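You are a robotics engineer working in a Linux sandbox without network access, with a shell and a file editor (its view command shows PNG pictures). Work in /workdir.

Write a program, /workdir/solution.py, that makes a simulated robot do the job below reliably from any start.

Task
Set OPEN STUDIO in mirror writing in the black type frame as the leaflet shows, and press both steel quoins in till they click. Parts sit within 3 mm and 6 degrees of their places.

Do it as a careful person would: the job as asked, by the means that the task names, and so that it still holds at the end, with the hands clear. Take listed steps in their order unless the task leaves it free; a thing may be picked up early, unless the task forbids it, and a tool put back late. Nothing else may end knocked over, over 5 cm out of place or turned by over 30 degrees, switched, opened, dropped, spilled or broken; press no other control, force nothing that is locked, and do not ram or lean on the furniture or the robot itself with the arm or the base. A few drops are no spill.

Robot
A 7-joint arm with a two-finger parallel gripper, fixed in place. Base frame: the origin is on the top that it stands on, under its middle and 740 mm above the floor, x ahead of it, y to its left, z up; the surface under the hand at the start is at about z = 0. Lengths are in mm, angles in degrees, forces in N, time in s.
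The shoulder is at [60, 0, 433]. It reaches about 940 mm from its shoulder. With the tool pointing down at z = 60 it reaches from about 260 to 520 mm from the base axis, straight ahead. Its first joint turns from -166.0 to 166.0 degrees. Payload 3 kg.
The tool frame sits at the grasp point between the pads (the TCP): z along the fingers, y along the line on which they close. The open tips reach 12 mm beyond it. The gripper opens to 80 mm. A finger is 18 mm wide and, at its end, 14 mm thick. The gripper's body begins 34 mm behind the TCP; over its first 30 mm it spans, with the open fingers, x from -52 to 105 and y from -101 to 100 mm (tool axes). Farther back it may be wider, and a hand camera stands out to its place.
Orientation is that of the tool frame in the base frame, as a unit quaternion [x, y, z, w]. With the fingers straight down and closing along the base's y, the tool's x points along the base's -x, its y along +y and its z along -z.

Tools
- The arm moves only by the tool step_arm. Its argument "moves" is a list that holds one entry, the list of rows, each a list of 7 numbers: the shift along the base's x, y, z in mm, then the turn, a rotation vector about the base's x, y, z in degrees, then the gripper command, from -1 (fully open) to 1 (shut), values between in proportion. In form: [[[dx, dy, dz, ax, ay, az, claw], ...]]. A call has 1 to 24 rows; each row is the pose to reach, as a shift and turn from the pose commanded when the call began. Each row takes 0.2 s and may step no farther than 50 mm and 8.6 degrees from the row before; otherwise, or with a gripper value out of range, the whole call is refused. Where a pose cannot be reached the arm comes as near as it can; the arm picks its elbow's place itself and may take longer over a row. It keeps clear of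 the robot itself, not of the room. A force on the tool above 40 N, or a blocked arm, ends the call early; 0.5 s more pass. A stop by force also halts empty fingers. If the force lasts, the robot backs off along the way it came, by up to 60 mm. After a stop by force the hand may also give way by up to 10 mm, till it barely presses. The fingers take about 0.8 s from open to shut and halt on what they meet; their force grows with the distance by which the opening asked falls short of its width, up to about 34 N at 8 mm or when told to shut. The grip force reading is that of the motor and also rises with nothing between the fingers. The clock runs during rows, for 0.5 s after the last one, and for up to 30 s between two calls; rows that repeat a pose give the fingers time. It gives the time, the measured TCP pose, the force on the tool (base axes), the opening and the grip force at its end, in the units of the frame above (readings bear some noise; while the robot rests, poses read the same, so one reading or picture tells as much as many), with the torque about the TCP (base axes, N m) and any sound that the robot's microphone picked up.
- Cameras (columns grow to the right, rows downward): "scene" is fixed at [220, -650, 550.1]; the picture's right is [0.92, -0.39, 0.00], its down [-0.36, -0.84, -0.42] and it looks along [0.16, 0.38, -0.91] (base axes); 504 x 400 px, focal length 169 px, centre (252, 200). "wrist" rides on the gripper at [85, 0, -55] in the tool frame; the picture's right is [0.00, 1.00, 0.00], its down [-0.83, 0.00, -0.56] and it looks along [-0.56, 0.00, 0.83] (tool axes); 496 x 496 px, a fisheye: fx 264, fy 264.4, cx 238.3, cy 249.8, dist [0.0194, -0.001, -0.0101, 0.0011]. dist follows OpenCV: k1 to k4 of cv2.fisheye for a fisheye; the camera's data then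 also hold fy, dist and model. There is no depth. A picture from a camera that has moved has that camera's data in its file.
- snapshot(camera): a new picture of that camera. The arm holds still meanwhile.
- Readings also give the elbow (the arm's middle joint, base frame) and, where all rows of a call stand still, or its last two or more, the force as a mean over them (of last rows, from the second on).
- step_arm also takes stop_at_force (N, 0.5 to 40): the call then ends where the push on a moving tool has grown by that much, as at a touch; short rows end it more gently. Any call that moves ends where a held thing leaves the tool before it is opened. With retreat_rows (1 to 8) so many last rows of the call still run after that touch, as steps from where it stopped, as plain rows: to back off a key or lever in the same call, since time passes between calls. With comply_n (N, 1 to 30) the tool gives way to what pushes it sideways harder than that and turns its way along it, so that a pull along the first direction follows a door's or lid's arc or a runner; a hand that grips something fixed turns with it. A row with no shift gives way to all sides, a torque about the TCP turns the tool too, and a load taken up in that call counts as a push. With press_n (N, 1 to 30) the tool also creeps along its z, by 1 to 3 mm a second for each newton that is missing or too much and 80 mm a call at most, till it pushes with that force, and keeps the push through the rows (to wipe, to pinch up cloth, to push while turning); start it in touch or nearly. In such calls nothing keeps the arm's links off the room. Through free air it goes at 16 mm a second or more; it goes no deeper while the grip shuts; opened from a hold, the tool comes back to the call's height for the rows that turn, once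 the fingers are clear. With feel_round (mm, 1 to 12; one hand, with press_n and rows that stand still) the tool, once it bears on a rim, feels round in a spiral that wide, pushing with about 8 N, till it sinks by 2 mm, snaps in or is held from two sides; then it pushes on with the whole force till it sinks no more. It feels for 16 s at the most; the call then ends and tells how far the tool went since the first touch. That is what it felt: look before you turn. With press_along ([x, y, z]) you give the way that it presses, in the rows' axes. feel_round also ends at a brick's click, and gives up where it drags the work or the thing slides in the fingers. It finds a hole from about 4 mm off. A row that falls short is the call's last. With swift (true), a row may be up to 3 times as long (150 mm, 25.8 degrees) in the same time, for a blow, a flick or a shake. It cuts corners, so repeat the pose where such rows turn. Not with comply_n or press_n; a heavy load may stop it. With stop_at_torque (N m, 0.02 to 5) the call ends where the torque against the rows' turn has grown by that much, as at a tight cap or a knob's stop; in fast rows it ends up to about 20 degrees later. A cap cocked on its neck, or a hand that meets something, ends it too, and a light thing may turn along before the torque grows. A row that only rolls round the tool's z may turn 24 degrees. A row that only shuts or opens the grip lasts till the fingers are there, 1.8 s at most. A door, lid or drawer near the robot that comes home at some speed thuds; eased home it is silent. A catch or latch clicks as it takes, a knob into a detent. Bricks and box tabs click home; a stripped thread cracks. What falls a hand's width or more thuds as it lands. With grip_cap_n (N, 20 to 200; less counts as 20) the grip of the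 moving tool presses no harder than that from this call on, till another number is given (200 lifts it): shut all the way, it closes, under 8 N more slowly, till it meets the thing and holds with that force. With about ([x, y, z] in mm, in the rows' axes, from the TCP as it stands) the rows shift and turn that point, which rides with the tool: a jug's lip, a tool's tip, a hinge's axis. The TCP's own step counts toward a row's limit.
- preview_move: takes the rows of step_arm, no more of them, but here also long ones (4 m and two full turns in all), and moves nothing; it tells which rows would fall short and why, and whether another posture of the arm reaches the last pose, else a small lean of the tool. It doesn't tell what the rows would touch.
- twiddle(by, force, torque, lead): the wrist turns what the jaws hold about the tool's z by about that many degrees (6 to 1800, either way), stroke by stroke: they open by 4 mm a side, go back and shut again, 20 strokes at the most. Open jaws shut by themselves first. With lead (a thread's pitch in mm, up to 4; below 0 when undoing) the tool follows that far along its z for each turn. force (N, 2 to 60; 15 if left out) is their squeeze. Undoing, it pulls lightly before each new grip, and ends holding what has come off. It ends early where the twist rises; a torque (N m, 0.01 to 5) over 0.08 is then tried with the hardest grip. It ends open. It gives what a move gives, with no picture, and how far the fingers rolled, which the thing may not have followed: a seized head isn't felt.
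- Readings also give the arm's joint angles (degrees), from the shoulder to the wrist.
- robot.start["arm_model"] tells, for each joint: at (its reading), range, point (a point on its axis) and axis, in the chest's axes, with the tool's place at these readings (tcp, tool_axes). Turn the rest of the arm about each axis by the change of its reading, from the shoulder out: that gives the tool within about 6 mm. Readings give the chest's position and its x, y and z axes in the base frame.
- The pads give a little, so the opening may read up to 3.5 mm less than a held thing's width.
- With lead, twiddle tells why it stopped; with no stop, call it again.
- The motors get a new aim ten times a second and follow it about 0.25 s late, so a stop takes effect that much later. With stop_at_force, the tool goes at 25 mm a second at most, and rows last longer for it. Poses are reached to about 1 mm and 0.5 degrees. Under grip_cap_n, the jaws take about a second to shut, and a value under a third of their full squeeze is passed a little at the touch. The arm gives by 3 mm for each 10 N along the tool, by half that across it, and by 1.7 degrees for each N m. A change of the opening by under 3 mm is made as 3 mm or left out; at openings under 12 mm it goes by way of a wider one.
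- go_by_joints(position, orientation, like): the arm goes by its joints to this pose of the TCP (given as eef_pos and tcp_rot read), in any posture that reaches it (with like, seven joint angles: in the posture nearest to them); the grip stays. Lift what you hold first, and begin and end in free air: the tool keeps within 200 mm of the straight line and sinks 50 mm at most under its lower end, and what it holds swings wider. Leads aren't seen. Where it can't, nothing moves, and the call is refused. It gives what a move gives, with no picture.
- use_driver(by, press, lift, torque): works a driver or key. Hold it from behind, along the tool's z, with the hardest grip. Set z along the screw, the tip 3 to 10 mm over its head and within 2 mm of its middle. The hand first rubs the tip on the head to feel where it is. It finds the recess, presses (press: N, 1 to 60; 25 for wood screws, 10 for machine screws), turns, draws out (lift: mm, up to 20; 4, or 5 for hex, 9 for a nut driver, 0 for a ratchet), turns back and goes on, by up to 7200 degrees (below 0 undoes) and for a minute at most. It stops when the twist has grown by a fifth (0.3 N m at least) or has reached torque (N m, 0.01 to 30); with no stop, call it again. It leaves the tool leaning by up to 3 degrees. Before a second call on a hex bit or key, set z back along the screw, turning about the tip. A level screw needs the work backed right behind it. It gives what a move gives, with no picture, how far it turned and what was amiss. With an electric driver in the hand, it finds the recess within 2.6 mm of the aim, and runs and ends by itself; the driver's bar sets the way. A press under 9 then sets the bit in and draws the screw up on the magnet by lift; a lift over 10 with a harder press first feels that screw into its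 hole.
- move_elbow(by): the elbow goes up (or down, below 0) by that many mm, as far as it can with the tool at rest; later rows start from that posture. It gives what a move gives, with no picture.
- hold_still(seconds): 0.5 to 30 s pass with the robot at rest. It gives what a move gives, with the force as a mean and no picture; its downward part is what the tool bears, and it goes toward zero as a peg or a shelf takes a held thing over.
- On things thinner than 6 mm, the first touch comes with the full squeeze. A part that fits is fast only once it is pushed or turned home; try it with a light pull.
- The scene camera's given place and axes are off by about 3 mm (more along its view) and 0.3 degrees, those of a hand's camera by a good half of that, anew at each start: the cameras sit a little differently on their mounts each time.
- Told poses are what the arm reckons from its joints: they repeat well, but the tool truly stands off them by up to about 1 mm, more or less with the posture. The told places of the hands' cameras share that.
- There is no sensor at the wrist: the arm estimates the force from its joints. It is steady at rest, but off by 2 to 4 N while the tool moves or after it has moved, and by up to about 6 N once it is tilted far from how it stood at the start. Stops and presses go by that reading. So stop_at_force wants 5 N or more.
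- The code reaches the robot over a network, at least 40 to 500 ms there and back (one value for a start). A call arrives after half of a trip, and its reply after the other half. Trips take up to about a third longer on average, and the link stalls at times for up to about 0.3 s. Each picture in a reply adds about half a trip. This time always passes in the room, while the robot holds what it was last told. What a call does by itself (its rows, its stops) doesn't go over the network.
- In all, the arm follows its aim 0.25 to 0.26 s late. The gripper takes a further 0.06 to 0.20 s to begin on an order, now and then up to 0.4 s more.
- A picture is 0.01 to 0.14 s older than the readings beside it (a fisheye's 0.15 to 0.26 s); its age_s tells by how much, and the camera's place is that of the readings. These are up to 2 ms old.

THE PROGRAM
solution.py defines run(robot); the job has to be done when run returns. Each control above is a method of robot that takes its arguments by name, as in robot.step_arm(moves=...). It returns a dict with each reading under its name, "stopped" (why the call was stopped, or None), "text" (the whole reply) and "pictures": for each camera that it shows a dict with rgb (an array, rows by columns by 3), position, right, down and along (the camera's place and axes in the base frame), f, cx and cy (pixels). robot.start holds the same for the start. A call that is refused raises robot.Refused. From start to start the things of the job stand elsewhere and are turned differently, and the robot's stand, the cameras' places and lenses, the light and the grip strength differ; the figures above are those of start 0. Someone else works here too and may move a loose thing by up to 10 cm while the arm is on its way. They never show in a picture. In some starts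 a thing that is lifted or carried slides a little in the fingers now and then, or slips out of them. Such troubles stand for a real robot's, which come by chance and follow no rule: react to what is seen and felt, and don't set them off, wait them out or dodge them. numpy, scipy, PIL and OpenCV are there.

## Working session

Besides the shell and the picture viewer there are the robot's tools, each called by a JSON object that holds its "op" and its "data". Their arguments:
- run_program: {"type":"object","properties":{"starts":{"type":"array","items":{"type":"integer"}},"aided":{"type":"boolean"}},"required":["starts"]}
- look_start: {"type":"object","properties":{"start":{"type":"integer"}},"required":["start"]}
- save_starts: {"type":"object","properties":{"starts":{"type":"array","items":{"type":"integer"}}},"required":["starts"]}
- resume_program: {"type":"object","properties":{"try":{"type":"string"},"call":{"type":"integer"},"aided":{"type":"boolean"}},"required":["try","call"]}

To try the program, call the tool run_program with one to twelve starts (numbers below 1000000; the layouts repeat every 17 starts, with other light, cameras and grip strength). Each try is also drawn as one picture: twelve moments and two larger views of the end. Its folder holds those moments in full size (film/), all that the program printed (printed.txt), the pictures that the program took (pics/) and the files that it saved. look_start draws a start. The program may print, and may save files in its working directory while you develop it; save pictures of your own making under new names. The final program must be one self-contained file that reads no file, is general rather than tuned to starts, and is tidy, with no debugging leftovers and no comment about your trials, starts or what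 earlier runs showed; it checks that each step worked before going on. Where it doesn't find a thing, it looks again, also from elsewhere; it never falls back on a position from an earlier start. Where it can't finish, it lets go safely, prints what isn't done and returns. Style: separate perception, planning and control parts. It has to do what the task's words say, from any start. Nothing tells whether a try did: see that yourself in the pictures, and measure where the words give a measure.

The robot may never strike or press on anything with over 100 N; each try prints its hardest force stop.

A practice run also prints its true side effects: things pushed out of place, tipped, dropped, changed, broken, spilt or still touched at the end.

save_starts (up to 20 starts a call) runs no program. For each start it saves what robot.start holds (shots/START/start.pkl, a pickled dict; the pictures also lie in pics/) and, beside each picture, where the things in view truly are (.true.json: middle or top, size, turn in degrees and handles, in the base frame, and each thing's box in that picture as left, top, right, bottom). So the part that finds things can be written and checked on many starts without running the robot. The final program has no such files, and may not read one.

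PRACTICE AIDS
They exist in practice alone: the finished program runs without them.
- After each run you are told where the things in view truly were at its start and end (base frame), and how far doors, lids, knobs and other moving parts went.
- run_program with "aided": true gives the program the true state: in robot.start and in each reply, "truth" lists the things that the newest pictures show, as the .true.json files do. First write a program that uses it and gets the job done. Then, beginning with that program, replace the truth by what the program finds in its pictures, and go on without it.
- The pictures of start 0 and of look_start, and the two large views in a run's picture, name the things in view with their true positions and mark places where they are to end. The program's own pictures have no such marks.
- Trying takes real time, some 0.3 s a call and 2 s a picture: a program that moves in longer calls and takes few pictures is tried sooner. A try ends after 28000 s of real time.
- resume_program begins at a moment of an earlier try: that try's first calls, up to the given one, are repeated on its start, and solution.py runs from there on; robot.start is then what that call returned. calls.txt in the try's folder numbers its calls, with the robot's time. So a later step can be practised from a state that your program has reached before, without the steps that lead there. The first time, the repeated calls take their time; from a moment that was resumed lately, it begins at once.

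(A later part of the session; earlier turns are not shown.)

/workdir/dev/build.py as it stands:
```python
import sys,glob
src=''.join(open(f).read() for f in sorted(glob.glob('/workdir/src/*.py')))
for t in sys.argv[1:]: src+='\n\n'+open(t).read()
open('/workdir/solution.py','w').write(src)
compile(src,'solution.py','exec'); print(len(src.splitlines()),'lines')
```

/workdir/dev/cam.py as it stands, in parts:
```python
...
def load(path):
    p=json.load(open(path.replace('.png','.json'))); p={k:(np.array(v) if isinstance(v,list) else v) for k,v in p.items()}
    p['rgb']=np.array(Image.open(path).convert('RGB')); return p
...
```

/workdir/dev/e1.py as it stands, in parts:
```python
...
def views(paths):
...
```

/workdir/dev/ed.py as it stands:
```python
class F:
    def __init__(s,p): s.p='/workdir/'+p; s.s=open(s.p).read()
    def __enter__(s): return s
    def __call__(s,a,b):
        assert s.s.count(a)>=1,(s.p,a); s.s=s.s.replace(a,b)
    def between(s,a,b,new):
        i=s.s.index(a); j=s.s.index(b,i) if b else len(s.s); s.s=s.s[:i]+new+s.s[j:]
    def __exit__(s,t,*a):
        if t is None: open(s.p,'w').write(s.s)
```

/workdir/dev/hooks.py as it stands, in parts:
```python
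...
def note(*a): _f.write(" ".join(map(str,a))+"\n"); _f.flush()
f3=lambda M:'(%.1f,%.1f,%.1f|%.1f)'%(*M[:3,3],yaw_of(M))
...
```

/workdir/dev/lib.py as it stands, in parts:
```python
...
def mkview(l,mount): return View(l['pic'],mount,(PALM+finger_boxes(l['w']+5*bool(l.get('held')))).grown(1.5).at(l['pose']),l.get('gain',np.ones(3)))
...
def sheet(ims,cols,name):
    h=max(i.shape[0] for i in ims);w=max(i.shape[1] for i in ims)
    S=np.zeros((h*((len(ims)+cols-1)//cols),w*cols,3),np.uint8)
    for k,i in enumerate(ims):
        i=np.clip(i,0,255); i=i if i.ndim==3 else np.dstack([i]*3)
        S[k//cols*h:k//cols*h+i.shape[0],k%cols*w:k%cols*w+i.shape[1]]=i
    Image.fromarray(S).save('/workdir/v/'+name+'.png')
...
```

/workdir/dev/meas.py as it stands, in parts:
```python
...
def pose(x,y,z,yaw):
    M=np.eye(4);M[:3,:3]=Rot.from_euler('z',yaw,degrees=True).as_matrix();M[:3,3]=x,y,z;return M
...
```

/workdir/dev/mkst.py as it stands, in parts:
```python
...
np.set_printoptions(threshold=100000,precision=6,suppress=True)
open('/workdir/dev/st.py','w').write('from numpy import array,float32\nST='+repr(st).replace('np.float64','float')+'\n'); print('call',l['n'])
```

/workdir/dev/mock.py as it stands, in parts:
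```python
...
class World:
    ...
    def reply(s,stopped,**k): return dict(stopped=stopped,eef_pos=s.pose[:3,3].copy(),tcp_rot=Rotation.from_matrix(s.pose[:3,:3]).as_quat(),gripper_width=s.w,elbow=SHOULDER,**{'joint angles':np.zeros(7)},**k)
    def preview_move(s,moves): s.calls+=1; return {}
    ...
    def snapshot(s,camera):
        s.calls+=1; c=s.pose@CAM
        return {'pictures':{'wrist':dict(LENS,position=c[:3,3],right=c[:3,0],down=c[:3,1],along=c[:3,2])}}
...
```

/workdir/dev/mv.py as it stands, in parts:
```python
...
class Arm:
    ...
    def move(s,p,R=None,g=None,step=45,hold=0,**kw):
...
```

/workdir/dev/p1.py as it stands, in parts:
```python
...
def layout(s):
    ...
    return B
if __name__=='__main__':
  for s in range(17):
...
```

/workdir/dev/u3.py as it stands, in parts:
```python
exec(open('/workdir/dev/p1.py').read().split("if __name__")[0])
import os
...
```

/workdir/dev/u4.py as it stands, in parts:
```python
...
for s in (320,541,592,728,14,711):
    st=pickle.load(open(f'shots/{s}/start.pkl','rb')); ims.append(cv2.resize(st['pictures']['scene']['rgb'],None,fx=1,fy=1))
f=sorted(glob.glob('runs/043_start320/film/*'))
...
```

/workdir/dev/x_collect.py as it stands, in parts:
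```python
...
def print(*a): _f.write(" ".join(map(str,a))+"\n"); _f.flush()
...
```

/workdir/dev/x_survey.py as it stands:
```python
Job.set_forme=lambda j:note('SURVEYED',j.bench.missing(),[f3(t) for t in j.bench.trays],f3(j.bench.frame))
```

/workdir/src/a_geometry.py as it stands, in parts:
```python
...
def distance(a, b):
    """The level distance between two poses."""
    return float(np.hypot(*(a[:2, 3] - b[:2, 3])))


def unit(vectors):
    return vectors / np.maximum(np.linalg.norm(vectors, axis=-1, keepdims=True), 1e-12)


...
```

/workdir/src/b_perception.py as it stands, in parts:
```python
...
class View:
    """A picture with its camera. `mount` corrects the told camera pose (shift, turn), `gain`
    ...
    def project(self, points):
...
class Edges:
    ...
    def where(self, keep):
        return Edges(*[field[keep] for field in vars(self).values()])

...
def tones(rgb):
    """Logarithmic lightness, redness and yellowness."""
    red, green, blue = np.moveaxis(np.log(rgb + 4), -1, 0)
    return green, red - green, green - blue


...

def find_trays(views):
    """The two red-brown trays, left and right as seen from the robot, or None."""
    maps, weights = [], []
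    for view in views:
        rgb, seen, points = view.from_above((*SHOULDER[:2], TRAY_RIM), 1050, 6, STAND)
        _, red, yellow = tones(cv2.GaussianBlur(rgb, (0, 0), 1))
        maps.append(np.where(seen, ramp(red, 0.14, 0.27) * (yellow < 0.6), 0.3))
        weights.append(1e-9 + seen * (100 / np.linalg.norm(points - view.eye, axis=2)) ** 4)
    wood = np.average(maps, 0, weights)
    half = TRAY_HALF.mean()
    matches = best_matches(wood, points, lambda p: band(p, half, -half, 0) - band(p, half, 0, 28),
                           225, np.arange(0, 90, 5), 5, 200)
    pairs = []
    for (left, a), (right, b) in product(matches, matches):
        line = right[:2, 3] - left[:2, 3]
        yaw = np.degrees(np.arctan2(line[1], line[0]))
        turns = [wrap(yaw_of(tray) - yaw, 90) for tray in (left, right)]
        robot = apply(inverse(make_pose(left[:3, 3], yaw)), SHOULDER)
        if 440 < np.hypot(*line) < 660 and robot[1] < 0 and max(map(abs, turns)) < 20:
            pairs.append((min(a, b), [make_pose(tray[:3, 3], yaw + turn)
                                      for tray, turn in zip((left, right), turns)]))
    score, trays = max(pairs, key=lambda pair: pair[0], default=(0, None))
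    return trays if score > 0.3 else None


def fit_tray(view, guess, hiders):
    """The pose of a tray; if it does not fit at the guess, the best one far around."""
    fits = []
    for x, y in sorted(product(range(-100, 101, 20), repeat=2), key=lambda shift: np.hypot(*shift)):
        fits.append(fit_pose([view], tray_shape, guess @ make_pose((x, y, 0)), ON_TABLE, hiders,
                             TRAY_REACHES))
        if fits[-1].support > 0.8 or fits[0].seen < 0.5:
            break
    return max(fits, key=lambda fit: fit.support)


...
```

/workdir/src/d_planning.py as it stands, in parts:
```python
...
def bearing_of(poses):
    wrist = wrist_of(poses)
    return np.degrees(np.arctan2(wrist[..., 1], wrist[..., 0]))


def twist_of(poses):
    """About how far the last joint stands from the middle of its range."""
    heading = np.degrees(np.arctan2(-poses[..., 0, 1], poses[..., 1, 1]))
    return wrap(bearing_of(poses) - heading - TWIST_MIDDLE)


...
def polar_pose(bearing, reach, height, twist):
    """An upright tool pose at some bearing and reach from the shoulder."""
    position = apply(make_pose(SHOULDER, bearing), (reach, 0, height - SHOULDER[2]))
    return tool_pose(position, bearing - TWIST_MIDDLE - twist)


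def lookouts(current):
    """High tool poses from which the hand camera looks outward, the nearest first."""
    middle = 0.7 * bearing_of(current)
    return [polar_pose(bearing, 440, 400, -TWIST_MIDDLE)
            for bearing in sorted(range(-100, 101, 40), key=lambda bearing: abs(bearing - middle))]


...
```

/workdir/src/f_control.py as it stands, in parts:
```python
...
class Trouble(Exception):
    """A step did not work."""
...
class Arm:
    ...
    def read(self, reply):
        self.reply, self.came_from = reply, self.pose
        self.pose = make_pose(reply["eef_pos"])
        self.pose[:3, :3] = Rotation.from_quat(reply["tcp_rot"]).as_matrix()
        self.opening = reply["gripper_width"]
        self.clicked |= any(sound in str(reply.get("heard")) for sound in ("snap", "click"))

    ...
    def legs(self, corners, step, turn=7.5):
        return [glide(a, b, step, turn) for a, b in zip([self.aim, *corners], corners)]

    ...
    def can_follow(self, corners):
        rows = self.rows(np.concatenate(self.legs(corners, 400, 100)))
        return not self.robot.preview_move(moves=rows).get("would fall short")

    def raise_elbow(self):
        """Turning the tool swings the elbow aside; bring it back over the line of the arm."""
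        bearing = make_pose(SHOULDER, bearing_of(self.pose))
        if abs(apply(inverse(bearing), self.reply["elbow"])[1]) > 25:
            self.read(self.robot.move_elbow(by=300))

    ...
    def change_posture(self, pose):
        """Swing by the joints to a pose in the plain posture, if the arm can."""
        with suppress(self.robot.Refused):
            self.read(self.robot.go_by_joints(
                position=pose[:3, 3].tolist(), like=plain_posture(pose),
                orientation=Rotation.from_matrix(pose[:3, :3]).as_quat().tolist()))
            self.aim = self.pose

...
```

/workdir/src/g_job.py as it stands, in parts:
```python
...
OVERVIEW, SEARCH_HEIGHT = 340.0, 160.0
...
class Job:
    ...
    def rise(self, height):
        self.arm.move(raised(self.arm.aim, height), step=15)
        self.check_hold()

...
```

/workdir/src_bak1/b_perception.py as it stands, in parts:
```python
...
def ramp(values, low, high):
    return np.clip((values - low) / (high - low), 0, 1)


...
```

```bash
cd /workdir; grep -v PREVIEW runs/044_start320/dev.txt | cut -c1-120 | head -14; grep PREVIEW runs/044_start320/dev.txt | sed 's/.*(row [0-9]*: //; s/;.*//' | sort | uniq -c
```

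```text
-20 0 150:.... 240:.... 340:.... 450:.... 560:....
-20 -70 150:.... 240:.... 340:.... 450:.... 560:....
-20 70 150:.... 240:.... 340:.... 450:.... 560:....
0 0 150:oooo 240:oooo 340:oooo 450:oooo 560:ooo.
0 -70 150:oooo 240:oooo 340:oooo 450:oooo 560:ooo.
0 70 150:.... 240:.... 340:o..o 450:o..o 560:o...
15 0 150:..oo 240:..oo 340:..oo 450:..oo 560:..oo
15 -70 150:..oo 240:..oo 340:..oo 450:..oo 560:..oo
15 70 150:..oo 240:..oo 340:..oo 450:..oo 560:..oo
160.2475902796461
TROUBLE end
254  37s rise -92.6,322.3,296.3 f 0.0,-0.1,0.0 w 80.0   
    180 the arm would meet the robot's body
```

```bash
cd /workdir; cat > dev/x_exp.py <<'E'
def _sv(j):
    a=j.arm; r=j.robot
    a.move(polar_pose(60,480,450,45))
    n=0
    for pos,zax in (((150,450,450),(-1,0,-.1)),((150,450,550),(-1,-.1,.1)),((350,250,550),(-.6,.8,0))):
        z=unit(np.array(zax,float)); x=unit(np.cross(z,(0,0,1.))); P=np.eye(4); P[:3,:3]=np.column_stack([x,np.cross(z,x),z]); P[:3,3]=pos
        try:
            a.read(r.go_by_joints(position=list(map(float,pos)),orientation=Rotation.from_matrix(P[:3,:3]).as_quat().tolist())); a.aim=a.pose
            r.snapshot(camera='wrist')
        except r.Refused as e: note('refused',e)
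    raise Trouble('end')
Job.survey=_sv
Job.withdraw=lambda j:None
E
python3 dev/build.py dev/hooks.py dev/x_exp.py
```

```text
2364 lines
```

{"op": "run_program", "data": {"starts": [1], "aided": true}}

```text
start 1: the program ran to its end; ended at 19 s after 7 calls; force stops 0; side effects: none; picture: runs/045_start1/film.png
truly, at the start (base frame, mm): type frame middle [457.0, 306.0, 9.0], turned 61.0 degrees; leaf block middle [280.0, 315.0, 17.0], turned 0.0 degrees; letter o block middle [200.0, 315.0, 17.0], turned -1.0 degrees; letter p block middle [200.0, 235.0, 17.0], turned -4.0 degrees; letter e block middle [280.0, 395.0, 17.0], turned 4.0 degrees; letter n block middle [200.0, 395.0, 17.0], turned -5.0 degrees; leaf block middle [643.0, 233.0, 17.0], turned 1.0 degrees; letter s block middle [280.0, 235.0, 17.0], turned 4.0 degrees; letter t block middle [120.0, 315.0, 17.0], turned -4.0 degrees; letter u block middle [703.0, 234.0, 17.0], turned 2.0 degrees; letter d block middle [120.0, 395.0, 17.0], turned 1.0 degrees; letter i block middle [96.0, 254.0, 17.0], turned 55.0 degrees; letter o block middle [743.0, 142.0, 12.0], turned 101.0 degrees; narrow spacer bar middle [706.0, 299.0, 13.0], turned 1.0 degrees; wide spacer bar middle [705.0, 349.0, 13.0], turned 1.0 degrees; spring quoin middle [649.0, 403.0, 14.0], turned 1.0 degrees
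truly, at the end (base frame, mm): type frame middle [457.0, 306.0, 9.0], turned 61.0 degrees; leaf block middle [280.0, 315.0, 17.0], turned 0.0 degrees; letter o block middle [200.0, 315.0, 17.0], turned -1.0 degrees; letter p block middle [200.0, 235.0, 17.0], turned -4.0 degrees; letter e block middle [280.0, 395.0, 17.0], turned 4.0 degrees; letter n block middle [200.0, 395.0, 17.0], turned -5.0 degrees; leaf block middle [643.0, 233.0, 17.0], turned 1.0 degrees; letter s block middle [280.0, 235.0, 17.0], turned 4.0 degrees; letter t block middle [120.0, 315.0, 17.0], turned -4.0 degrees; letter u block middle [703.0, 234.0, 17.0], turned 2.0 degrees; letter d block middle [120.0, 395.0, 17.0], turned 1.0 degrees; letter i block middle [96.0, 254.0, 17.0], turned 55.0 degrees; letter o block middle [743.0, 142.0, 12.0], turned 101.0 degrees; narrow spacer bar middle [706.0, 299.0, 13.0], turned 1.0 degrees; wide spacer bar middle [705.0, 349.0, 13.0], turned 1.0 degrees; spring quoin middle [649.0, 403.0, 14.0], turned 1.0 degrees
Stopped: end.
Not done: leaf, O, P, E, N, leaf, narrow spacer, S, T, U, D, I, O, wide spacer, quoin, quoin
```

```bash
cd /workdir; python3 dev/build.py; R=$(ls -d runs/*_start1 | tail -1); cut -c1-200 $R/dev.txt | head; cat > dev/u5.py <<E
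exec(open('/workdir/dev/lib.py').read())
ims=[]
for l in pickle.load(open('$R/log.pkl','rb')):
    v=View(l['pic']); im=np.ascontiguousarray(v.picture['rgb'])
    for z in range(100,1300,50):
        p=v.project(np.array([-160,170,z],float))
        if abs(p).max()<2000: cv2.circle(im,tuple(p.astype(int)),2,(255,0,0) if z%250 else (0,255,0),-1)
    ims.append(im)
sheet(ims,3,'post')
E
python3 dev/u5.py
```

```text
2258 lines
1  3s _run_module_as_main 299.7,415.5,449.9 f 1.3,1.8,-2.1 w 79.9   
2  8s go_by_joints 150.1,449.9,450.0 f 0.8,-3.1,4.2 w 79.9   
3  snap 0 run/run
4  14s go_by_joints 150.0,450.0,550.2 f 0.0,-2.0,4.7 w 79.9   
5  snap 1 run/run
6  18s go_by_joints 350.1,249.8,549.8 f -0.6,-4.6,-0.9 w 79.9   
7  snap 2 run/run
TROUBLE end
```

View /workdir/v/post.png

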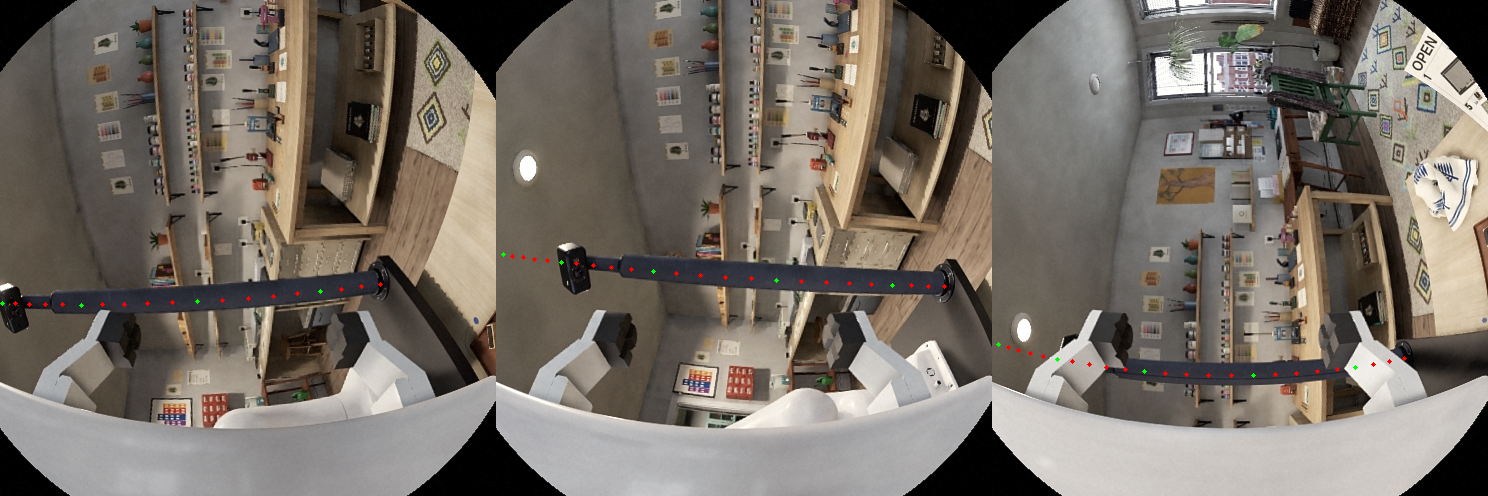

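```bash
cd /workdir; cat > dev/x_exp.py <<'E'
def _sv(j):
    a=j.arm; r=j.robot
    j.rise(max(0.0, OVERVIEW - a.pose[2, 3]))
    b=bearing_of(a.pose); tw=twist_of(a.pose)
    for reach in (460,520,580):
      for mode in ('const','to0','fixedhead'):
        way=[polar_pose(b,reach,400,tw)]; s=''
        for k,bb in enumerate(range(130,291,20)):
            t={'const':tw,'to0':max(0,tw-25*(k+1)),'fixedhead':tw}[mode]
            if mode=='fixedhead': t=max(-100,tw-45*(k+1))
            way.append(polar_pose(bb,reach,400,t))
            rows=a.rows(np.concatenate(a.legs(way,400,100)))
            try: q=r.preview_move(moves=rows).get('would fall short')
            except r.Refused as e: q=str(e)
            s+='.' if q else 'Y'
            if q: break
        note(reach,mode,s,q)
    raise Trouble('end')
Job.survey=_sv
E
python3 dev/build.py dev/hooks.py dev/x_exp.py
```

```text
2370 lines
```

{"op": "run_program", "data": {"starts": [320], "aided": true}}

```text
start 320: the program ran to its end; ended at 13 s after 72 calls; force stops 0; side effects: none; picture: runs/046_start320/film.png
truly, at the start (base frame, mm): type frame middle [99.0, 534.0, 9.0], turned 44.0 degrees; leaf block middle [-25.0, 421.0, 17.0], turned 45.0 degrees; letter o block middle [-81.0, 364.0, 17.0], turned 44.0 degrees; letter p block middle [-6.0, 317.0, 17.0], turned 0.0 degrees; letter e block middle [-81.0, 477.0, 17.0], turned 49.0 degrees; letter n block middle [-138.0, 421.0, 17.0], turned 40.0 degrees; leaf block middle [290.0, 615.0, 17.0], turned 45.0 degrees; letter s block middle [32.0, 364.0, 17.0], turned 49.0 degrees; letter t block middle [-138.0, 308.0, 17.0], turned 41.0 degrees; letter u block middle [423.0, 629.0, 12.0], turned -67.0 degrees; letter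 d block middle [-194.0, 364.0, 17.0], turned 46.0 degrees; letter i block middle [-81.0, 251.0, 17.0], turned 40.0 degrees; letter o block middle [404.0, 730.0, 17.0], turned 163.0 degrees; narrow spacer bar middle [290.0, 707.0, 13.0], turned 45.0 degrees; wide spacer bar middle [255.0, 742.0, 13.0], turned 45.0 degrees; spring quoin middle [177.0, 742.0, 14.0], turned 45.0 degrees
truly, at the end (base frame, mm): type frame middle [99.0, 534.0, 9.0], turned 44.0 degrees; leaf block middle [-25.0, 421.0, 17.0], turned 45.0 degrees; letter o block middle [-81.0, 364.0, 17.0], turned 44.0 degrees; letter p block middle [-6.0, 317.0, 17.0], turned 0.0 degrees; letter e block middle [-81.0, 477.0, 17.0], turned 49.0 degrees; letter n block middle [-138.0, 421.0, 17.0], turned 40.0 degrees; leaf block middle [290.0, 615.0, 17.0], turned 45.0 degrees; letter s block middle [32.0, 364.0, 17.0], turned 49.0 degrees; letter t block middle [-138.0, 308.0, 17.0], turned 41.0 degrees; letter u block middle [423.0, 629.0, 12.0], turned -67.0 degrees; letter d block middle [-194.0, 364.0, 17.0], turned 46.0 degrees; letter i block middle [-81.0, 251.0, 17.0], turned 40.0 degrees; letter o block middle [404.0, 730.0, 17.0], turned 163.0 degrees; narrow spacer bar middle [290.0, 707.0, 13.0], turned 45.0 degrees; wide spacer bar middle [255.0, 742.0, 13.0], turned 45.0 degrees; spring quoin middle [177.0, 742.0, 14.0], turned 45.0 degrees
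Stopped: end.
Not done: leaf, O, P, E, N, leaf, narrow spacer, S, T, U, D, I, O, wide spacer, quoin, quoin
```

```bash
cd /workdir; python3 dev/build.py; for s in 320; do grep -v PREVIEW $(ls -d runs/*_start$s | tail -1)/dev.txt | cut -c1-260 | head -40; done
```

```text
2258 lines
1  1s rise -92.4,321.6,340.2 f -0.3,0.7,-1.4 w 80.0   
460 const YYYYYYY. row 9 (row 9: joint 1, 2 at its end (1 is at the shoulder); short by 30.0 mm and 4.0 degrees; another posture of the arm reaches the last pose)
460 to0 YYYYYYY. row 9 (row 9: joint 1, 2 at its end (1 is at the shoulder); short by 29.0 mm and 4.0 degrees; another posture of the arm reaches the last pose)
460 fixedhead YYYYY. row 7 (row 7: joint 2, 7 at its end (1 is at the shoulder); short by 94.0 mm and 390.0 degrees; another posture of the arm reaches the last pose)
520 const YYYYYYYY. row 10 (row 10: joint 1, 2 at its end (1 is at the shoulder); short by 142.0 mm and 16.0 degrees; another posture of the arm reaches the last pose)
520 to0 YYYYYYYY. row 10 (row 10: joint 1, 2 at its end (1 is at the shoulder); short by 142.0 mm and 16.0 degrees; another posture of the arm reaches the last pose)
520 fixedhead YYYYY. row 7 (row 7: joint 2, 7 at its end (1 is at the shoulder); short by 108.0 mm and 393.0 degrees; another posture of the arm reaches the last pose)
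580 const YYYYYYYY. row 10 (row 10: joint 1, 2 at its end (1 is at the shoulder); short by 78.0 mm and 8.0 degrees; another posture of the arm reaches the last pose)
580 to0 YYYYYYYYY None
580 fixedhead YYYYY. row 7 (row 7: joint 2, 7 at its end (1 is at the shoulder); short by 122.0 mm and 398.0 degrees; another posture of the arm reaches the last pose)
TROUBLE end
72  13s rise -92.4,321.6,340.1 f -0.3,0.6,-1.4 w 80.0   
```

```bash
cd /workdir; cat > dev/x_exp.py <<'E'
_sv0=Job.survey
def _sv(j):
    a=j.arm; r=j.robot
    j.rise(max(0.0, OVERVIEW - a.pose[2, 3]))
    b=bearing_of(a.pose); tw=twist_of(a.pose)
    way=[polar_pose(b,500,400,tw)]+[polar_pose(bb,500,400,tw*(230-bb)/110) for bb in range(130,231,20)]
    note(a.can_follow(way))
    for p in way: note(a.move(p),a.reply['joint angles'],a.reply['elbow'])
    a.change_posture(polar_pose(-100,480,400,0)); note(a.reply['joint angles'],a.reply['elbow'])
    for p in lookouts(a.pose): note('lookout',f3(p),a.can_follow([p]))
    _sv0(j)
Job.survey=_sv
E
python3 dev/build.py dev/hooks.py dev/x_exp.py dev/x_survey.py
```

```text
2366 lines
```

{"op": "run_program", "data": {"starts": [541], "aided": true}}

```text
start 541: the program ran to its end; ended at 114 s after 54 calls; force stops 0; side effects: none; picture: runs/047_start541/film.png
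truly, at the start (base frame, mm): type frame middle [99.0, 534.0, 9.0], turned 44.0 degrees; leaf block middle [-25.0, 421.0, 17.0], turned 45.0 degrees; letter o block middle [-81.0, 364.0, 17.0], turned 44.0 degrees; letter p block middle [-6.0, 317.0, 17.0], turned 0.0 degrees; letter e block middle [-81.0, 477.0, 17.0], turned 49.0 degrees; letter n block middle [-138.0, 421.0, 17.0], turned 40.0 degrees; leaf block middle [290.0, 615.0, 17.0], turned 45.0 degrees; letter s block middle [32.0, 364.0, 17.0], turned 49.0 degrees; letter t block middle [-138.0, 308.0, 17.0], turned 41.0 degrees; letter u block middle [423.0, 629.0, 12.0], turned -67.0 degrees; letter d block middle [-194.0, 364.0, 17.0], turned 46.0 degrees; letter i block middle [-81.0, 251.0, 17.0], turned 40.0 degrees; letter o block middle [404.0, 730.0, 17.0], turned 163.0 degrees; narrow spacer bar middle [290.0, 707.0, 13.0], turned 45.0 degrees; wide spacer bar middle [255.0, 742.0, 13.0], turned 45.0 degrees; spring quoin middle [177.0, 742.0, 14.0], turned 45.0 degrees
truly, at the end (base frame, mm): type frame middle [99.0, 534.0, 9.0], turned 44.0 degrees; leaf block middle [-25.0, 421.0, 17.0], turned 45.0 degrees; letter o block middle [-81.0, 364.0, 17.0], turned 44.0 degrees; letter p block middle [-6.0, 317.0, 17.0], turned 0.0 degrees; letter e block middle [-81.0, 477.0, 17.0], turned 49.0 degrees; letter n block middle [-138.0, 421.0, 17.0], turned 40.0 degrees; leaf block middle [290.0, 615.0, 17.0], turned 45.0 degrees; letter s block middle [32.0, 364.0, 17.0], turned 49.0 degrees; letter t block middle [-138.0, 308.0, 17.0], turned 41.0 degrees; letter u block middle [423.0, 629.0, 12.0], turned -67.0 degrees; letter d block middle [-194.0, 364.0, 17.0], turned 46.0 degrees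; letter i block middle [-81.0, 251.0, 17.0], turned 40.0 degrees; letter o block middle [404.0, 730.0, 17.0], turned 163.0 degrees; narrow spacer bar middle [290.0, 707.0, 13.0], turned 45.0 degrees; wide spacer bar middle [255.0, 742.0, 13.0], turned 45.0 degrees; spring quoin middle [177.0, 742.0, 14.0], turned 45.0 degrees
Not done: leaf, O, P, E, N, leaf, narrow spacer, S, T, U, D, I, O, wide spacer, quoin, quoin
```

```bash
cd /workdir; python3 dev/build.py; for s in 541; do cat $(ls -d runs/*_start$s | tail -1)/dev.txt | cut -c1-200 | head -70; done
```

```text
2258 lines
1  2s rise -87.9,323.6,340.2 f 1.9,-2.8,-0.9 w 79.9   
True
3  4s _run_module_as_main -147.2,454.8,399.6 f 0.4,-1.6,-1.1 w 79.9   
True [19.5, -64.7, 74.9, 125.2, 60.9, 87.1, 71.7] [-227.0, -17.1, 587.1]
4  6s _run_module_as_main -261.4,382.2,399.9 f 0.7,-1.5,-1.7 w 79.9   
True [35.3, -64.6, 74.9, 125.4, 60.8, 86.6, 57.7] [-211.1, -94.9, 588.1]
5  8s _run_module_as_main -373.6,249.9,399.7 f 1.8,-1.5,-0.5 w 79.9   
True [55.7, -62.4, 75.4, 125.2, 59.3, 85.2, 29.3] [-158.1, -178.1, 598.1]
6  10s _run_module_as_main -432.3,87.0,400.3 f 1.7,-1.9,-1.1 w 79.9   
True [76.4, -60.9, 75.6, 125.6, 58.3, 83.7, 0.5] [-80.0, -240.1, 604.9]
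7  13s _run_module_as_main -432.7,-87.1,400.2 f 0.6,-0.3,-1.2 w 79.9   
True [97.0, -58.5, 76.0, 125.8, 56.8, 82.0, -27.4] [12.0, -267.0, 614.8]
8  15s _run_module_as_main -372.7,-249.8,400.2 f 0.4,-0.2,-0.5 w 79.9   
True [117.8, -55.8, 76.4, 126.0, 54.8, 80.2, -55.2] [106.2, -258.9, 626.9]
9  18s _run_module_as_main -261.2,-382.7,400.3 f 0.6,-1.1,-1.4 w 79.9   
True [138.7, -53.7, 76.7, 126.3, 52.9, 78.2, -82.9] [189.9, -221.0, 636.0]
[138.7, -53.7, 76.7, 126.3, 52.9, 78.2, -82.9] [189.9, -221.0, 636.0]
lookout (-16.4,-433.3,400.0|80.0) True
11  PREVIEW would fall short: row 1, 2 (row 1: joint 1, 2 at its end (1 is at the shoulder); short by 35.0 mm and 2.0 degrees; another posture of the arm reaches the last pose)
lookout (280.0,-381.1,400.0|120.0) False
12  PREVIEW would fall short: row 1, 2 (row 1: joint 1, 2 at its end (1 is at the shoulder); short by 171.0 mm and 14.0 degrees; another posture of the arm reaches the last pose)
lookout (473.5,-150.5,400.0|160.0) False
13  PREVIEW would fall short: row 1, 2, 3 (row 1: joint 1, 2 at its end (1 is at the shoulder); short by 77.0 mm and 9.0 degrees; another posture of the arm reaches the last pose)
lookout (473.5,150.5,400.0|-160.0) False
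14  PREVIEW would fall short: row 1, 2, 3 (row 1: the arm would meet the robot's body; short by 35.0 mm and 8.0 degrees; another posture of the arm reaches the last pose)
lookout (280.0,381.1,400.0|-120.0) False
15  PREVIEW would fall short: row 2, 3 (row 2: the arm would meet the robot's body; short by 124.0 mm and 26.0 degrees; another posture of the arm reaches the last pose)
lookout (-16.4,433.3,400.0|-80.0) False
16  21s rise -261.3,-382.6,400.2 f 0.6,-1.1,-1.3 w 79.9   
18  29s go 14.0,172.5,559.2 f 0.3,-2.7,-1.4 w 79.9   [116, -71, -5, 150, -4, 101, -64]
19  32s go 108.4,545.7,340.2 f 0.1,-1.4,-0.1 w 79.9   [101, 6, -16, 125, 2, 49, -52]
20  snap 0 visit/map_bench
   leaflet (-26.3,617.6,0.0|43.8) 0.99
   frame (98.7,531.7,-0.0|43.7) 0.96
22  37s go F-0.5,-0.0,89.6 f 0.0,-1.6,-0.4 w 79.9   [93, 36, -6, 127, 12, 17, -98]
23  snap 1 visit/look_round
25  42s go F0.4,0.3,90.1 f -0.5,-1.4,-1.9 w 79.9   [120, 43, -30, 123, 49, 26, 20]
26  44s go F0.0,0.1,90.1 f -1.0,-1.4,-2.1 w 79.9   [123, 44, -32, 123, 52, 28, 55]
27  46s move_elbow F0.4,0.1,90.2 f -1.5,-0.9,-0.0 w 79.9   [95, 36, -7, 126, 14, 18, 80]
28  snap 2 visit/look_round
30  50s go F0.4,0.1,90.1 f -0.5,-1.6,-0.2 w 79.9   [76, 37, 8, 126, -16, 18, 12]
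31  51s move_elbow F0.3,0.2,90.1 f -0.5,-1.6,-0.1 w 79.9   [76, 37, 8, 126, -16, 18, 12]
32  snap 3 visit/look_round
34  57s go F0.2,0.4,90.5 f -0.6,-1.1,-1.1 w 79.9   [47, 44, 33, 122, -53, 29, -108]
35  59s go F0.2,-0.3,90.3 f 0.5,-0.8,-2.0 w 79.9   [42, 47, 38, 122, -59, 32, -141]
36  60s move_elbow F0.0,0.2,90.5 f -1.8,-0.0,-0.6 w 79.9   [73, 37, 10, 126, -19, 18, -166]
37  snap 4 visit/look_round
   mount [-0.4   0.24  1.29 -0.1  -0.05 -0.03] (98.3,533.0,0.0|43.6) 0.80 4
39  64s go -111.7,327.3,160.0 f 1.0,-1.7,-1.0 w 79.9   [74, 13, 35, 158, -35, 13, -127]
40  66s move_elbow -111.5,327.6,159.8 f 1.0,-1.8,-0.9 w 79.9   [74, 13, 35, 158, -35, 13, -127]
41  snap 5 visit/search_at
   review 
   discover missing ['leaf', 'O', 'E', 'narrow spacer', 'U', 'wide spacer', 'quoin']
43  79s go -65.7,281.4,160.3 f 0.0,-0.9,-2.6 w 79.9   [85, 5, 23, 170, -20, 6, -52]
44  snap 6 visit/search_at
   review I(0.2,1.1,0.0|-1.2)
   discover missing ['leaf', 'O', 'narrow spacer', 'U', 'wide spacer', 'quoin']
46  92s go 202.0,760.3,159.5 f 0.5,-1.3,-1.8 w 79.9   [70, 64, 15, 60, -16, 58, -94]
47  93s move_elbow 201.9,760.4,159.8 f 0.6,-1.4,-1.7 w 79.9   [70, 64, 15, 60, -16, 58, -94]
48  snap 7 visit/search_at
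   review 
   discover missing ['O', 'U']
50  103s go 307.6,654.3,160.4 f -0.2,-0.2,-0.8 w 79.9   [56, 48, 16, 89, -16, 45, -102]
51  104s move_elbow 307.4,654.4,160.4 f -0.1,-0.1,-0.9 w 79.9   [56, 48, 16, 89, -17, 45, -102]
52  snap 8 visit/search_at
   review le(0.0,0.4,0.0|0.4)
   discover missing []
SURVEYED [] ['(-83.5,359.0,0.0|45.0)', '(289.7,732.1,-0.0|45.0)'] (98.3,533.0,0.0|43.6)
53  114s rise 307.4,654.4,160.4 f -0.2,-0.2,-0.9 w 79.9   
END wi(257.3,44.1,5.3|1.3) N(-249.1,82.2,5.3|-3.0) le(-167.1,3.0,5.3|0.8) U(300.9,-154.1,-0.0|-110.2) O(-247.0,1.5,5.3|1.3) T(-327.2,-0.1,5.3|-2.4) S(-165.2,-77.0,5.3|5.3) O(356.6,-67.7,5.3|120.3) na(
```

```bash
cd /workdir; cat > dev/x_exp.py <<'E'
def _sv(j):
    a=j.arm; r=j.robot
    j.rise(max(0.0, OVERVIEW - a.pose[2, 3]))
    b=bearing_of(a.pose); tw=twist_of(a.pose)
    for back,reach,height in product((170,190,210),(180,140,100),(520,580,640)):
        way=[polar_pose(bb,500,400,t) for bb,t in zip(np.linspace(b,back,5),np.linspace(tw,0,5))]+[polar_pose(bb,reach,height,0) for bb in (back,130,70)]+[polar_pose(70,440,400,0)]
        q=r.preview_move(moves=a.rows(np.concatenate(a.legs(way,400,100)))).get('would fall short')
        note(back,reach,height,q and q[:110])
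    raise Trouble('end')
Job.survey=_sv
E
python3 dev/build.py dev/hooks.py dev/x_exp.py
```

```text
2361 lines
```

{"op": "run_program", "data": {"starts": [320], "aided": true}}

```text
start 320: the program ran to its end; ended at 7 s after 29 calls; force stops 0; side effects: none; picture: runs/048_start320/film.png
truly, at the start (base frame, mm): type frame middle [99.0, 534.0, 9.0], turned 44.0 degrees; leaf block middle [-25.0, 421.0, 17.0], turned 45.0 degrees; letter o block middle [-81.0, 364.0, 17.0], turned 44.0 degrees; letter p block middle [-6.0, 317.0, 17.0], turned 0.0 degrees; letter e block middle [-81.0, 477.0, 17.0], turned 49.0 degrees; letter n block middle [-138.0, 421.0, 17.0], turned 40.0 degrees; leaf block middle [290.0, 615.0, 17.0], turned 45.0 degrees; letter s block middle [32.0, 364.0, 17.0], turned 49.0 degrees; letter t block middle [-138.0, 308.0, 17.0], turned 41.0 degrees; letter u block middle [423.0, 629.0, 12.0], turned -67.0 degrees; letter d block middle [-194.0, 364.0, 17.0], turned 46.0 degrees; letter i block middle [-81.0, 251.0, 17.0], turned 40.0 degrees; letter o block middle [404.0, 730.0, 17.0], turned 163.0 degrees; narrow spacer bar middle [290.0, 707.0, 13.0], turned 45.0 degrees; wide spacer bar middle [255.0, 742.0, 13.0], turned 45.0 degrees; spring quoin middle [177.0, 742.0, 14.0], turned 45.0 degrees
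truly, at the end (base frame, mm): type frame middle [99.0, 534.0, 9.0], turned 44.0 degrees; leaf block middle [-25.0, 421.0, 17.0], turned 45.0 degrees; letter o block middle [-81.0, 364.0, 17.0], turned 44.0 degrees; letter p block middle [-6.0, 317.0, 17.0], turned 0.0 degrees; letter e block middle [-81.0, 477.0, 17.0], turned 49.0 degrees; letter n block middle [-138.0, 421.0, 17.0], turned 40.0 degrees; leaf block middle [290.0, 615.0, 17.0], turned 45.0 degrees; letter s block middle [32.0, 364.0, 17.0], turned 49.0 degrees; letter t block middle [-138.0, 308.0, 17.0], turned 41.0 degrees; letter u block middle [423.0, 629.0, 12.0], turned -67.0 degrees; letter d block middle [-194.0, 364.0, 17.0], turned 46.0 degrees; letter i block middle [-81.0, 251.0, 17.0], turned 40.0 degrees; letter o block middle [404.0, 730.0, 17.0], turned 163.0 degrees; narrow spacer bar middle [290.0, 707.0, 13.0], turned 45.0 degrees; wide spacer bar middle [255.0, 742.0, 13.0], turned 45.0 degrees; spring quoin middle [177.0, 742.0, 14.0], turned 45.0 degrees
Stopped: end.
Not done: leaf, O, P, E, N, leaf, narrow spacer, S, T, U, D, I, O, wide spacer, quoin, quoin
```

```bash
cd /workdir; python3 dev/build.py; for s in 320; do grep -v PREVIEW $(ls -d runs/*_start$s | tail -1)/dev.txt | cut -c1-160 | head -40; done
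```

```text
2258 lines
1  1s rise -92.5,321.7,340.1 f -0.1,0.6,-1.0 w 80.0   
170 180 520 row 7, 8 (row 7: the arm would meet the robot's body; short by 95.0 mm and 31.0 degrees; another posture of th
170 180 580 row 7, 8 (row 7: the arm would meet the robot's body; short by 95.0 mm and 31.0 degrees; another posture of th
170 180 640 row 7, 8 (row 7: the arm would meet the robot's body; short by 95.0 mm and 31.0 degrees; another posture of th
170 140 520 None
170 140 580 None
170 140 640 None
170 100 520 None
170 100 580 None
170 100 640 None
190 180 520 None
190 180 580 None
190 180 640 None
190 140 520 None
190 140 580 None
190 140 640 None
190 100 520 None
190 100 580 None
190 100 640 None
210 180 520 None
210 180 580 None
210 180 640 None
210 140 520 None
210 140 580 None
210 140 640 None
210 100 520 None
210 100 580 None
210 100 640 None
TROUBLE end
29  6s rise -92.6,321.7,340.0 f 0.0,0.6,-0.9 w 80.0   
```

```bash
cd /workdir; cat > dev/u6.py <<'E'
exec(open('/workdir/dev/p1.py').read().split("if __name__")[0])
import os,inspect
src=open('/workdir/src/b_perception.py').read(); src=src[src.index('def find_trays'):src.index('def fit_tray')].replace('return trays if score > 0.3 else None','return trays,score')
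L={k:layout(k) for k in range(17)}
S=sorted(map(int,os.listdir('shots')))
V={s:View(pickle.load(open(f'shots/{s}/start.pkl','rb'))['pictures']['scene']) for s in S}
for name in sys.argv[1:]:
    exec(src.replace('ramp(red, 0.14, 0.27)',name)); bad=[]; sc=[]
    for s in S:
        t,score=find_trays([V[s]]); err=max(distance(a,b) for a,b in zip(t,L[s%17].trays)) if t else -1
        sc.append(score)
        if not(0<=err<45 and score>.3): bad.append('%d:%.0f/%.2f'%(s,err,score))
    print(name,np.percentile(sc,[5,25,50]),bad,flush=True)
E
export OMP_NUM_THREADS=1; (timeout 560 python3 dev/u6.py "ramp(red-np.median(red[seen]),0.06,0.19)" "ramp(red-np.median(red[seen]),0.03,0.13)" > u6a.txt &  timeout 560 python3 dev/u6.py "ramp(red, 0.14, 0.27)" "ramp(red-np.median(red[seen]),0.04,0.16)" > u6b.txt; wait); cat u6a.txt u6b.txt | cut -c1-400
```

```text
ramp(red-np.median(red[seen]),0.06,0.19) [0.3  0.68 0.73] ['72:595/0.27', '102:-1/0.00', '140:-1/0.00', '158:719/0.25', '161:902/0.17', '411:23/0.25', '413:9/0.23']
ramp(red-np.median(red[seen]),0.03,0.13) [0.5  0.7  0.73] ['72:595/0.41', '102:-1/0.00', '140:-1/0.00', '158:-1/0.00', '161:879/0.31']
ramp(red, 0.14, 0.27) [0.2  0.66 0.72] ['72:-1/0.00', '102:-1/0.00', '140:-1/0.00', '158:717/0.21', '161:21/0.26', '320:11/0.19', '411:23/0.21', '413:1207/0.16', '417:-1/0.00', '558:-1/0.00']
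ramp(red-np.median(red[seen]),0.04,0.16) [0.41 0.7  0.73] ['72:595/0.36', '102:-1/0.00', '140:-1/0.00', '158:727/0.27', '161:902/0.22']
```

```bash
cd /workdir; cp -r src src_bak9_pre 2>/dev/null; cat > /tmp/e.py <<'E'
exec(open('/workdir/dev/ed.py').read())
with F('src/b_perception.py') as f:
    f("""        maps.append(np.where(seen, ramp(red, 0.14, 0.27) * (yellow < 0.6), 0.3))
""","""        red -= np.median(red[seen])   # takes out the camera's colour cast
        maps.append(np.where(seen, ramp(red, 0.06, 0.19) * (yellow < 0.6), 0.3))
""")
with F('src/d_planning.py') as f:
    f('''def havens(current''','''def ways_round_mast(current):
    """Routes that free a forearm which is hooked round the mast on the robot's stand: on to the
    back, in over the shoulder, and out to the front."""
    for back, reach in product((185, 210), (140, 100)):
        outside = np.linspace((bearing_of(current), twist_of(current)), (back, 0), 5)
        yield ([polar_pose(bearing, 500, 400, twist) for bearing, twist in outside]
               + [polar_pose(bearing, reach, 580, 0) for bearing in (back, 130, 70)]
               + [polar_pose(70, 440, 400, 0)])


def havens(current''')
with F('src/g_job.py') as f:
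    f('''    def visit(self, goals''','''    def unhook(self):
        """Lead the arm round the mast if that keeps it from swinging to the front."""
        arm = self.arm
        front = polar_pose(70, 440, 400, twist_of(arm.pose))
        if bearing_of(arm.pose) > 90 and not arm.can_follow([front]):
            route = next(filter(arm.can_follow, ways_round_mast(arm.pose)), None)
            if route and not arm.move(*route):
                raise Trouble("the arm did not get round the mast")
            arm.raise_elbow()

    def visit(self, goals''')
    f('''        self.rise(max(0.0, OVERVIEW - self.arm.pose[2, 3]))
''','''        self.rise(max(0.0, OVERVIEW - self.arm.pose[2, 3]))
        self.unhook()
''')
E
python3 /tmp/e.py; grep -l "spot_trays" runs/*/dev.txt | head -20
```

```text
runs/023_start102/dev.txt
runs/024_start140/dev.txt
runs/024_start158/dev.txt
runs/024_start161/dev.txt
runs/026_start203/dev.txt
runs/026_start215/dev.txt
runs/027_start230/dev.txt
runs/028_start230/dev.txt
runs/036_start293/dev.txt
runs/036_start305/dev.txt
```

```bash
cd /workdir; cat > dev/u7.py <<'E'
exec(open('/workdir/dev/p1.py').read().split("if __name__")[0])
import os
def ft(d):
    src=open(f'/workdir/{d}/b_perception.py').read(); src=src[src.index('def find_trays'):src.index('def fit_tray')].replace('return trays if score > 0.3 else None','return trays,score')
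    g=dict(globals()); exec(src,g); return g['find_trays']
old,new=ft('src_bak8'),ft('src')
for r in "023_start102 024_start140 024_start158 024_start161 026_start203 026_start215 027_start230 036_start293 036_start305".split():
    s=int(r.split('start')[1]); B=layout(s%17); LG=pickle.load(open(f'runs/{r}/log.pkl','rb'))
    vs=[mkview(l,np.zeros(6)) for l in LG if 'spot_trays' in l['tag']]; out=[]
    for n in range(1,len(vs)+1):
        for f in (old,new):
            t,sc=f(vs[:n]); out.append('%.0f/%.2f'%(max(distance(a,b) for a,b in zip(t,B.trays)) if t else -1,sc))
        out.append('|')
    print(r,s%17,*out)
E
OMP_NUM_THREADS=1 python3 dev/u7.py
```

```text
Traceback (most recent call last):
  File "/workdir/dev/u7.py", line 8, in <module>
    s=int(r.split('start')[1]); B=layout(s%17); LG=pickle.load(open(f'runs/{r}/log.pkl','rb'))
                                                               ~~~~^^^^^^^^^^^^^^^^^^^^^^^^^^
FileNotFoundError: [Errno 2] No such file or directory: 'runs/023_start102/log.pkl'
```

```bash
cd /workdir; df -h . | tail -1; for r in 023_start102 024_start140 024_start158 024_start161 026_start203 026_start215 027_start230 036_start293 036_start305; do echo $r $(ls runs/$r | tr '\n' ' ') $(ls runs/$r/pics 2>/dev/null | head -4 | tr '\n' ' '); done; cat shots/320/pics/000_wrist.json | head -c 700
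```

```text
/dev/vda        252G  3.1G   79G   4% /
023_start102 calls.txt dev.txt film.png printed.txt solution.py
024_start140 calls.txt dev.txt film.png printed.txt solution.py
024_start158 calls.txt dev.txt film.png printed.txt solution.py
024_start161 calls.txt dev.txt film.png printed.txt solution.py
026_start203 calls.txt dev.txt film.png printed.txt solution.py
026_start215 calls.txt dev.txt film.png printed.txt solution.py
027_start230 calls.txt dev.txt film.png printed.txt solution.py
036_start293 calls.txt dev.txt film film.png log.pkl pics printed.txt solution.py 000_scene.json 000_scene.png 000_wrist.json 000_wrist.png
036_start305 calls.txt dev.txt film film.png log.pkl pics printed.txt solution.py 000_scene.json 000_scene.png 000_wrist.json 000_wrist.png
{"position": [-178.3, 322.1, 352.0], "right": [-0.0011, 1.0, -0.0014], "down": [0.8274, 0.0017, 0.5617], "along": [0.5617, -0.0005, -0.8274], "f": 264.0, "cx": 238.3, "cy": 249.8, "fy": 264.4, "dist": [0.0194, -0.001, -0.0101, 0.0011], "model": "fisheye", "age_s": 0.206}
```

```bash
cd /workdir; cat > dev/u8.py <<'E'
exec(open('/workdir/dev/lib.py').read())
import os
R=[]
for s in sorted(map(int,os.listdir('shots'))):
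    st=pickle.load(open(f'shots/{s}/start.pkl','rb')); im=st['pictures']['wrist']['rgb'].astype(float)
    c=np.median(im[440:470,170:320].reshape(-1,3),0); R.append((s,s%17,*tones(c),np.median(im[100:400,100:400])))
R=np.array(R)
for k,n in ((3,'red'),(4,'yellow'),(5,'bright')):
    o=np.argsort(R[:,k]); print(n,'low',[('%d/%d'%tuple(R[i,:2]),round(R[i,k],2)) for i in o[:5]],'high',[('%d/%d'%tuple(R[i,:2]),round(R[i,k],2)) for i in o[-5:]])
E
python3 dev/u8.py | sed 's/np.float64//g'
```

```text
red low [('745/14', (-0.1)), ('124/5', (-0.06)), ('404/13', (-0.03)), ('419/11', (-0.03)), ('162/9', (-0.02))] high [('643/14', (0.1)), ('151/15', (0.1)), ('172/2', (0.1)), ('119/0', (0.11)), ('456/14', (0.12))]
yellow low [('320/14', (-0.08)), ('745/14', (-0.07)), ('541/14', (-0.05)), ('121/2', (-0.04)), ('124/5', (-0.03))] high [('403/12', (0.13)), ('694/14', (0.13)), ('643/14', (0.14)), ('118/16', (0.15)), ('456/14', (0.17))]
bright low [('320/14', (85.0)), ('161/8', (85.0)), ('626/14', (85.0)), ('524/14', (86.0)), ('643/14', (86.0))] high [('400/9', (184.0)), ('147/11', (186.0)), ('130/11', (189.0)), ('575/14', (197.0)), ('150/14', (214.0))]
```

```bash
cd /workdir; cat > dev/x_exp.py <<'E'
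_ft=find_trays; _n=[0]
def find_trays(views):
    _n[0]+=1; t=_ft(views); note('TRAYS',len(views),views[0].fisheye,t and [f3(x) for x in t])
    return t if _n[0]>1 else None
E
python3 dev/build.py dev/hooks.py dev/x_exp.py dev/x_survey.py
```

```text
2380 lines
```

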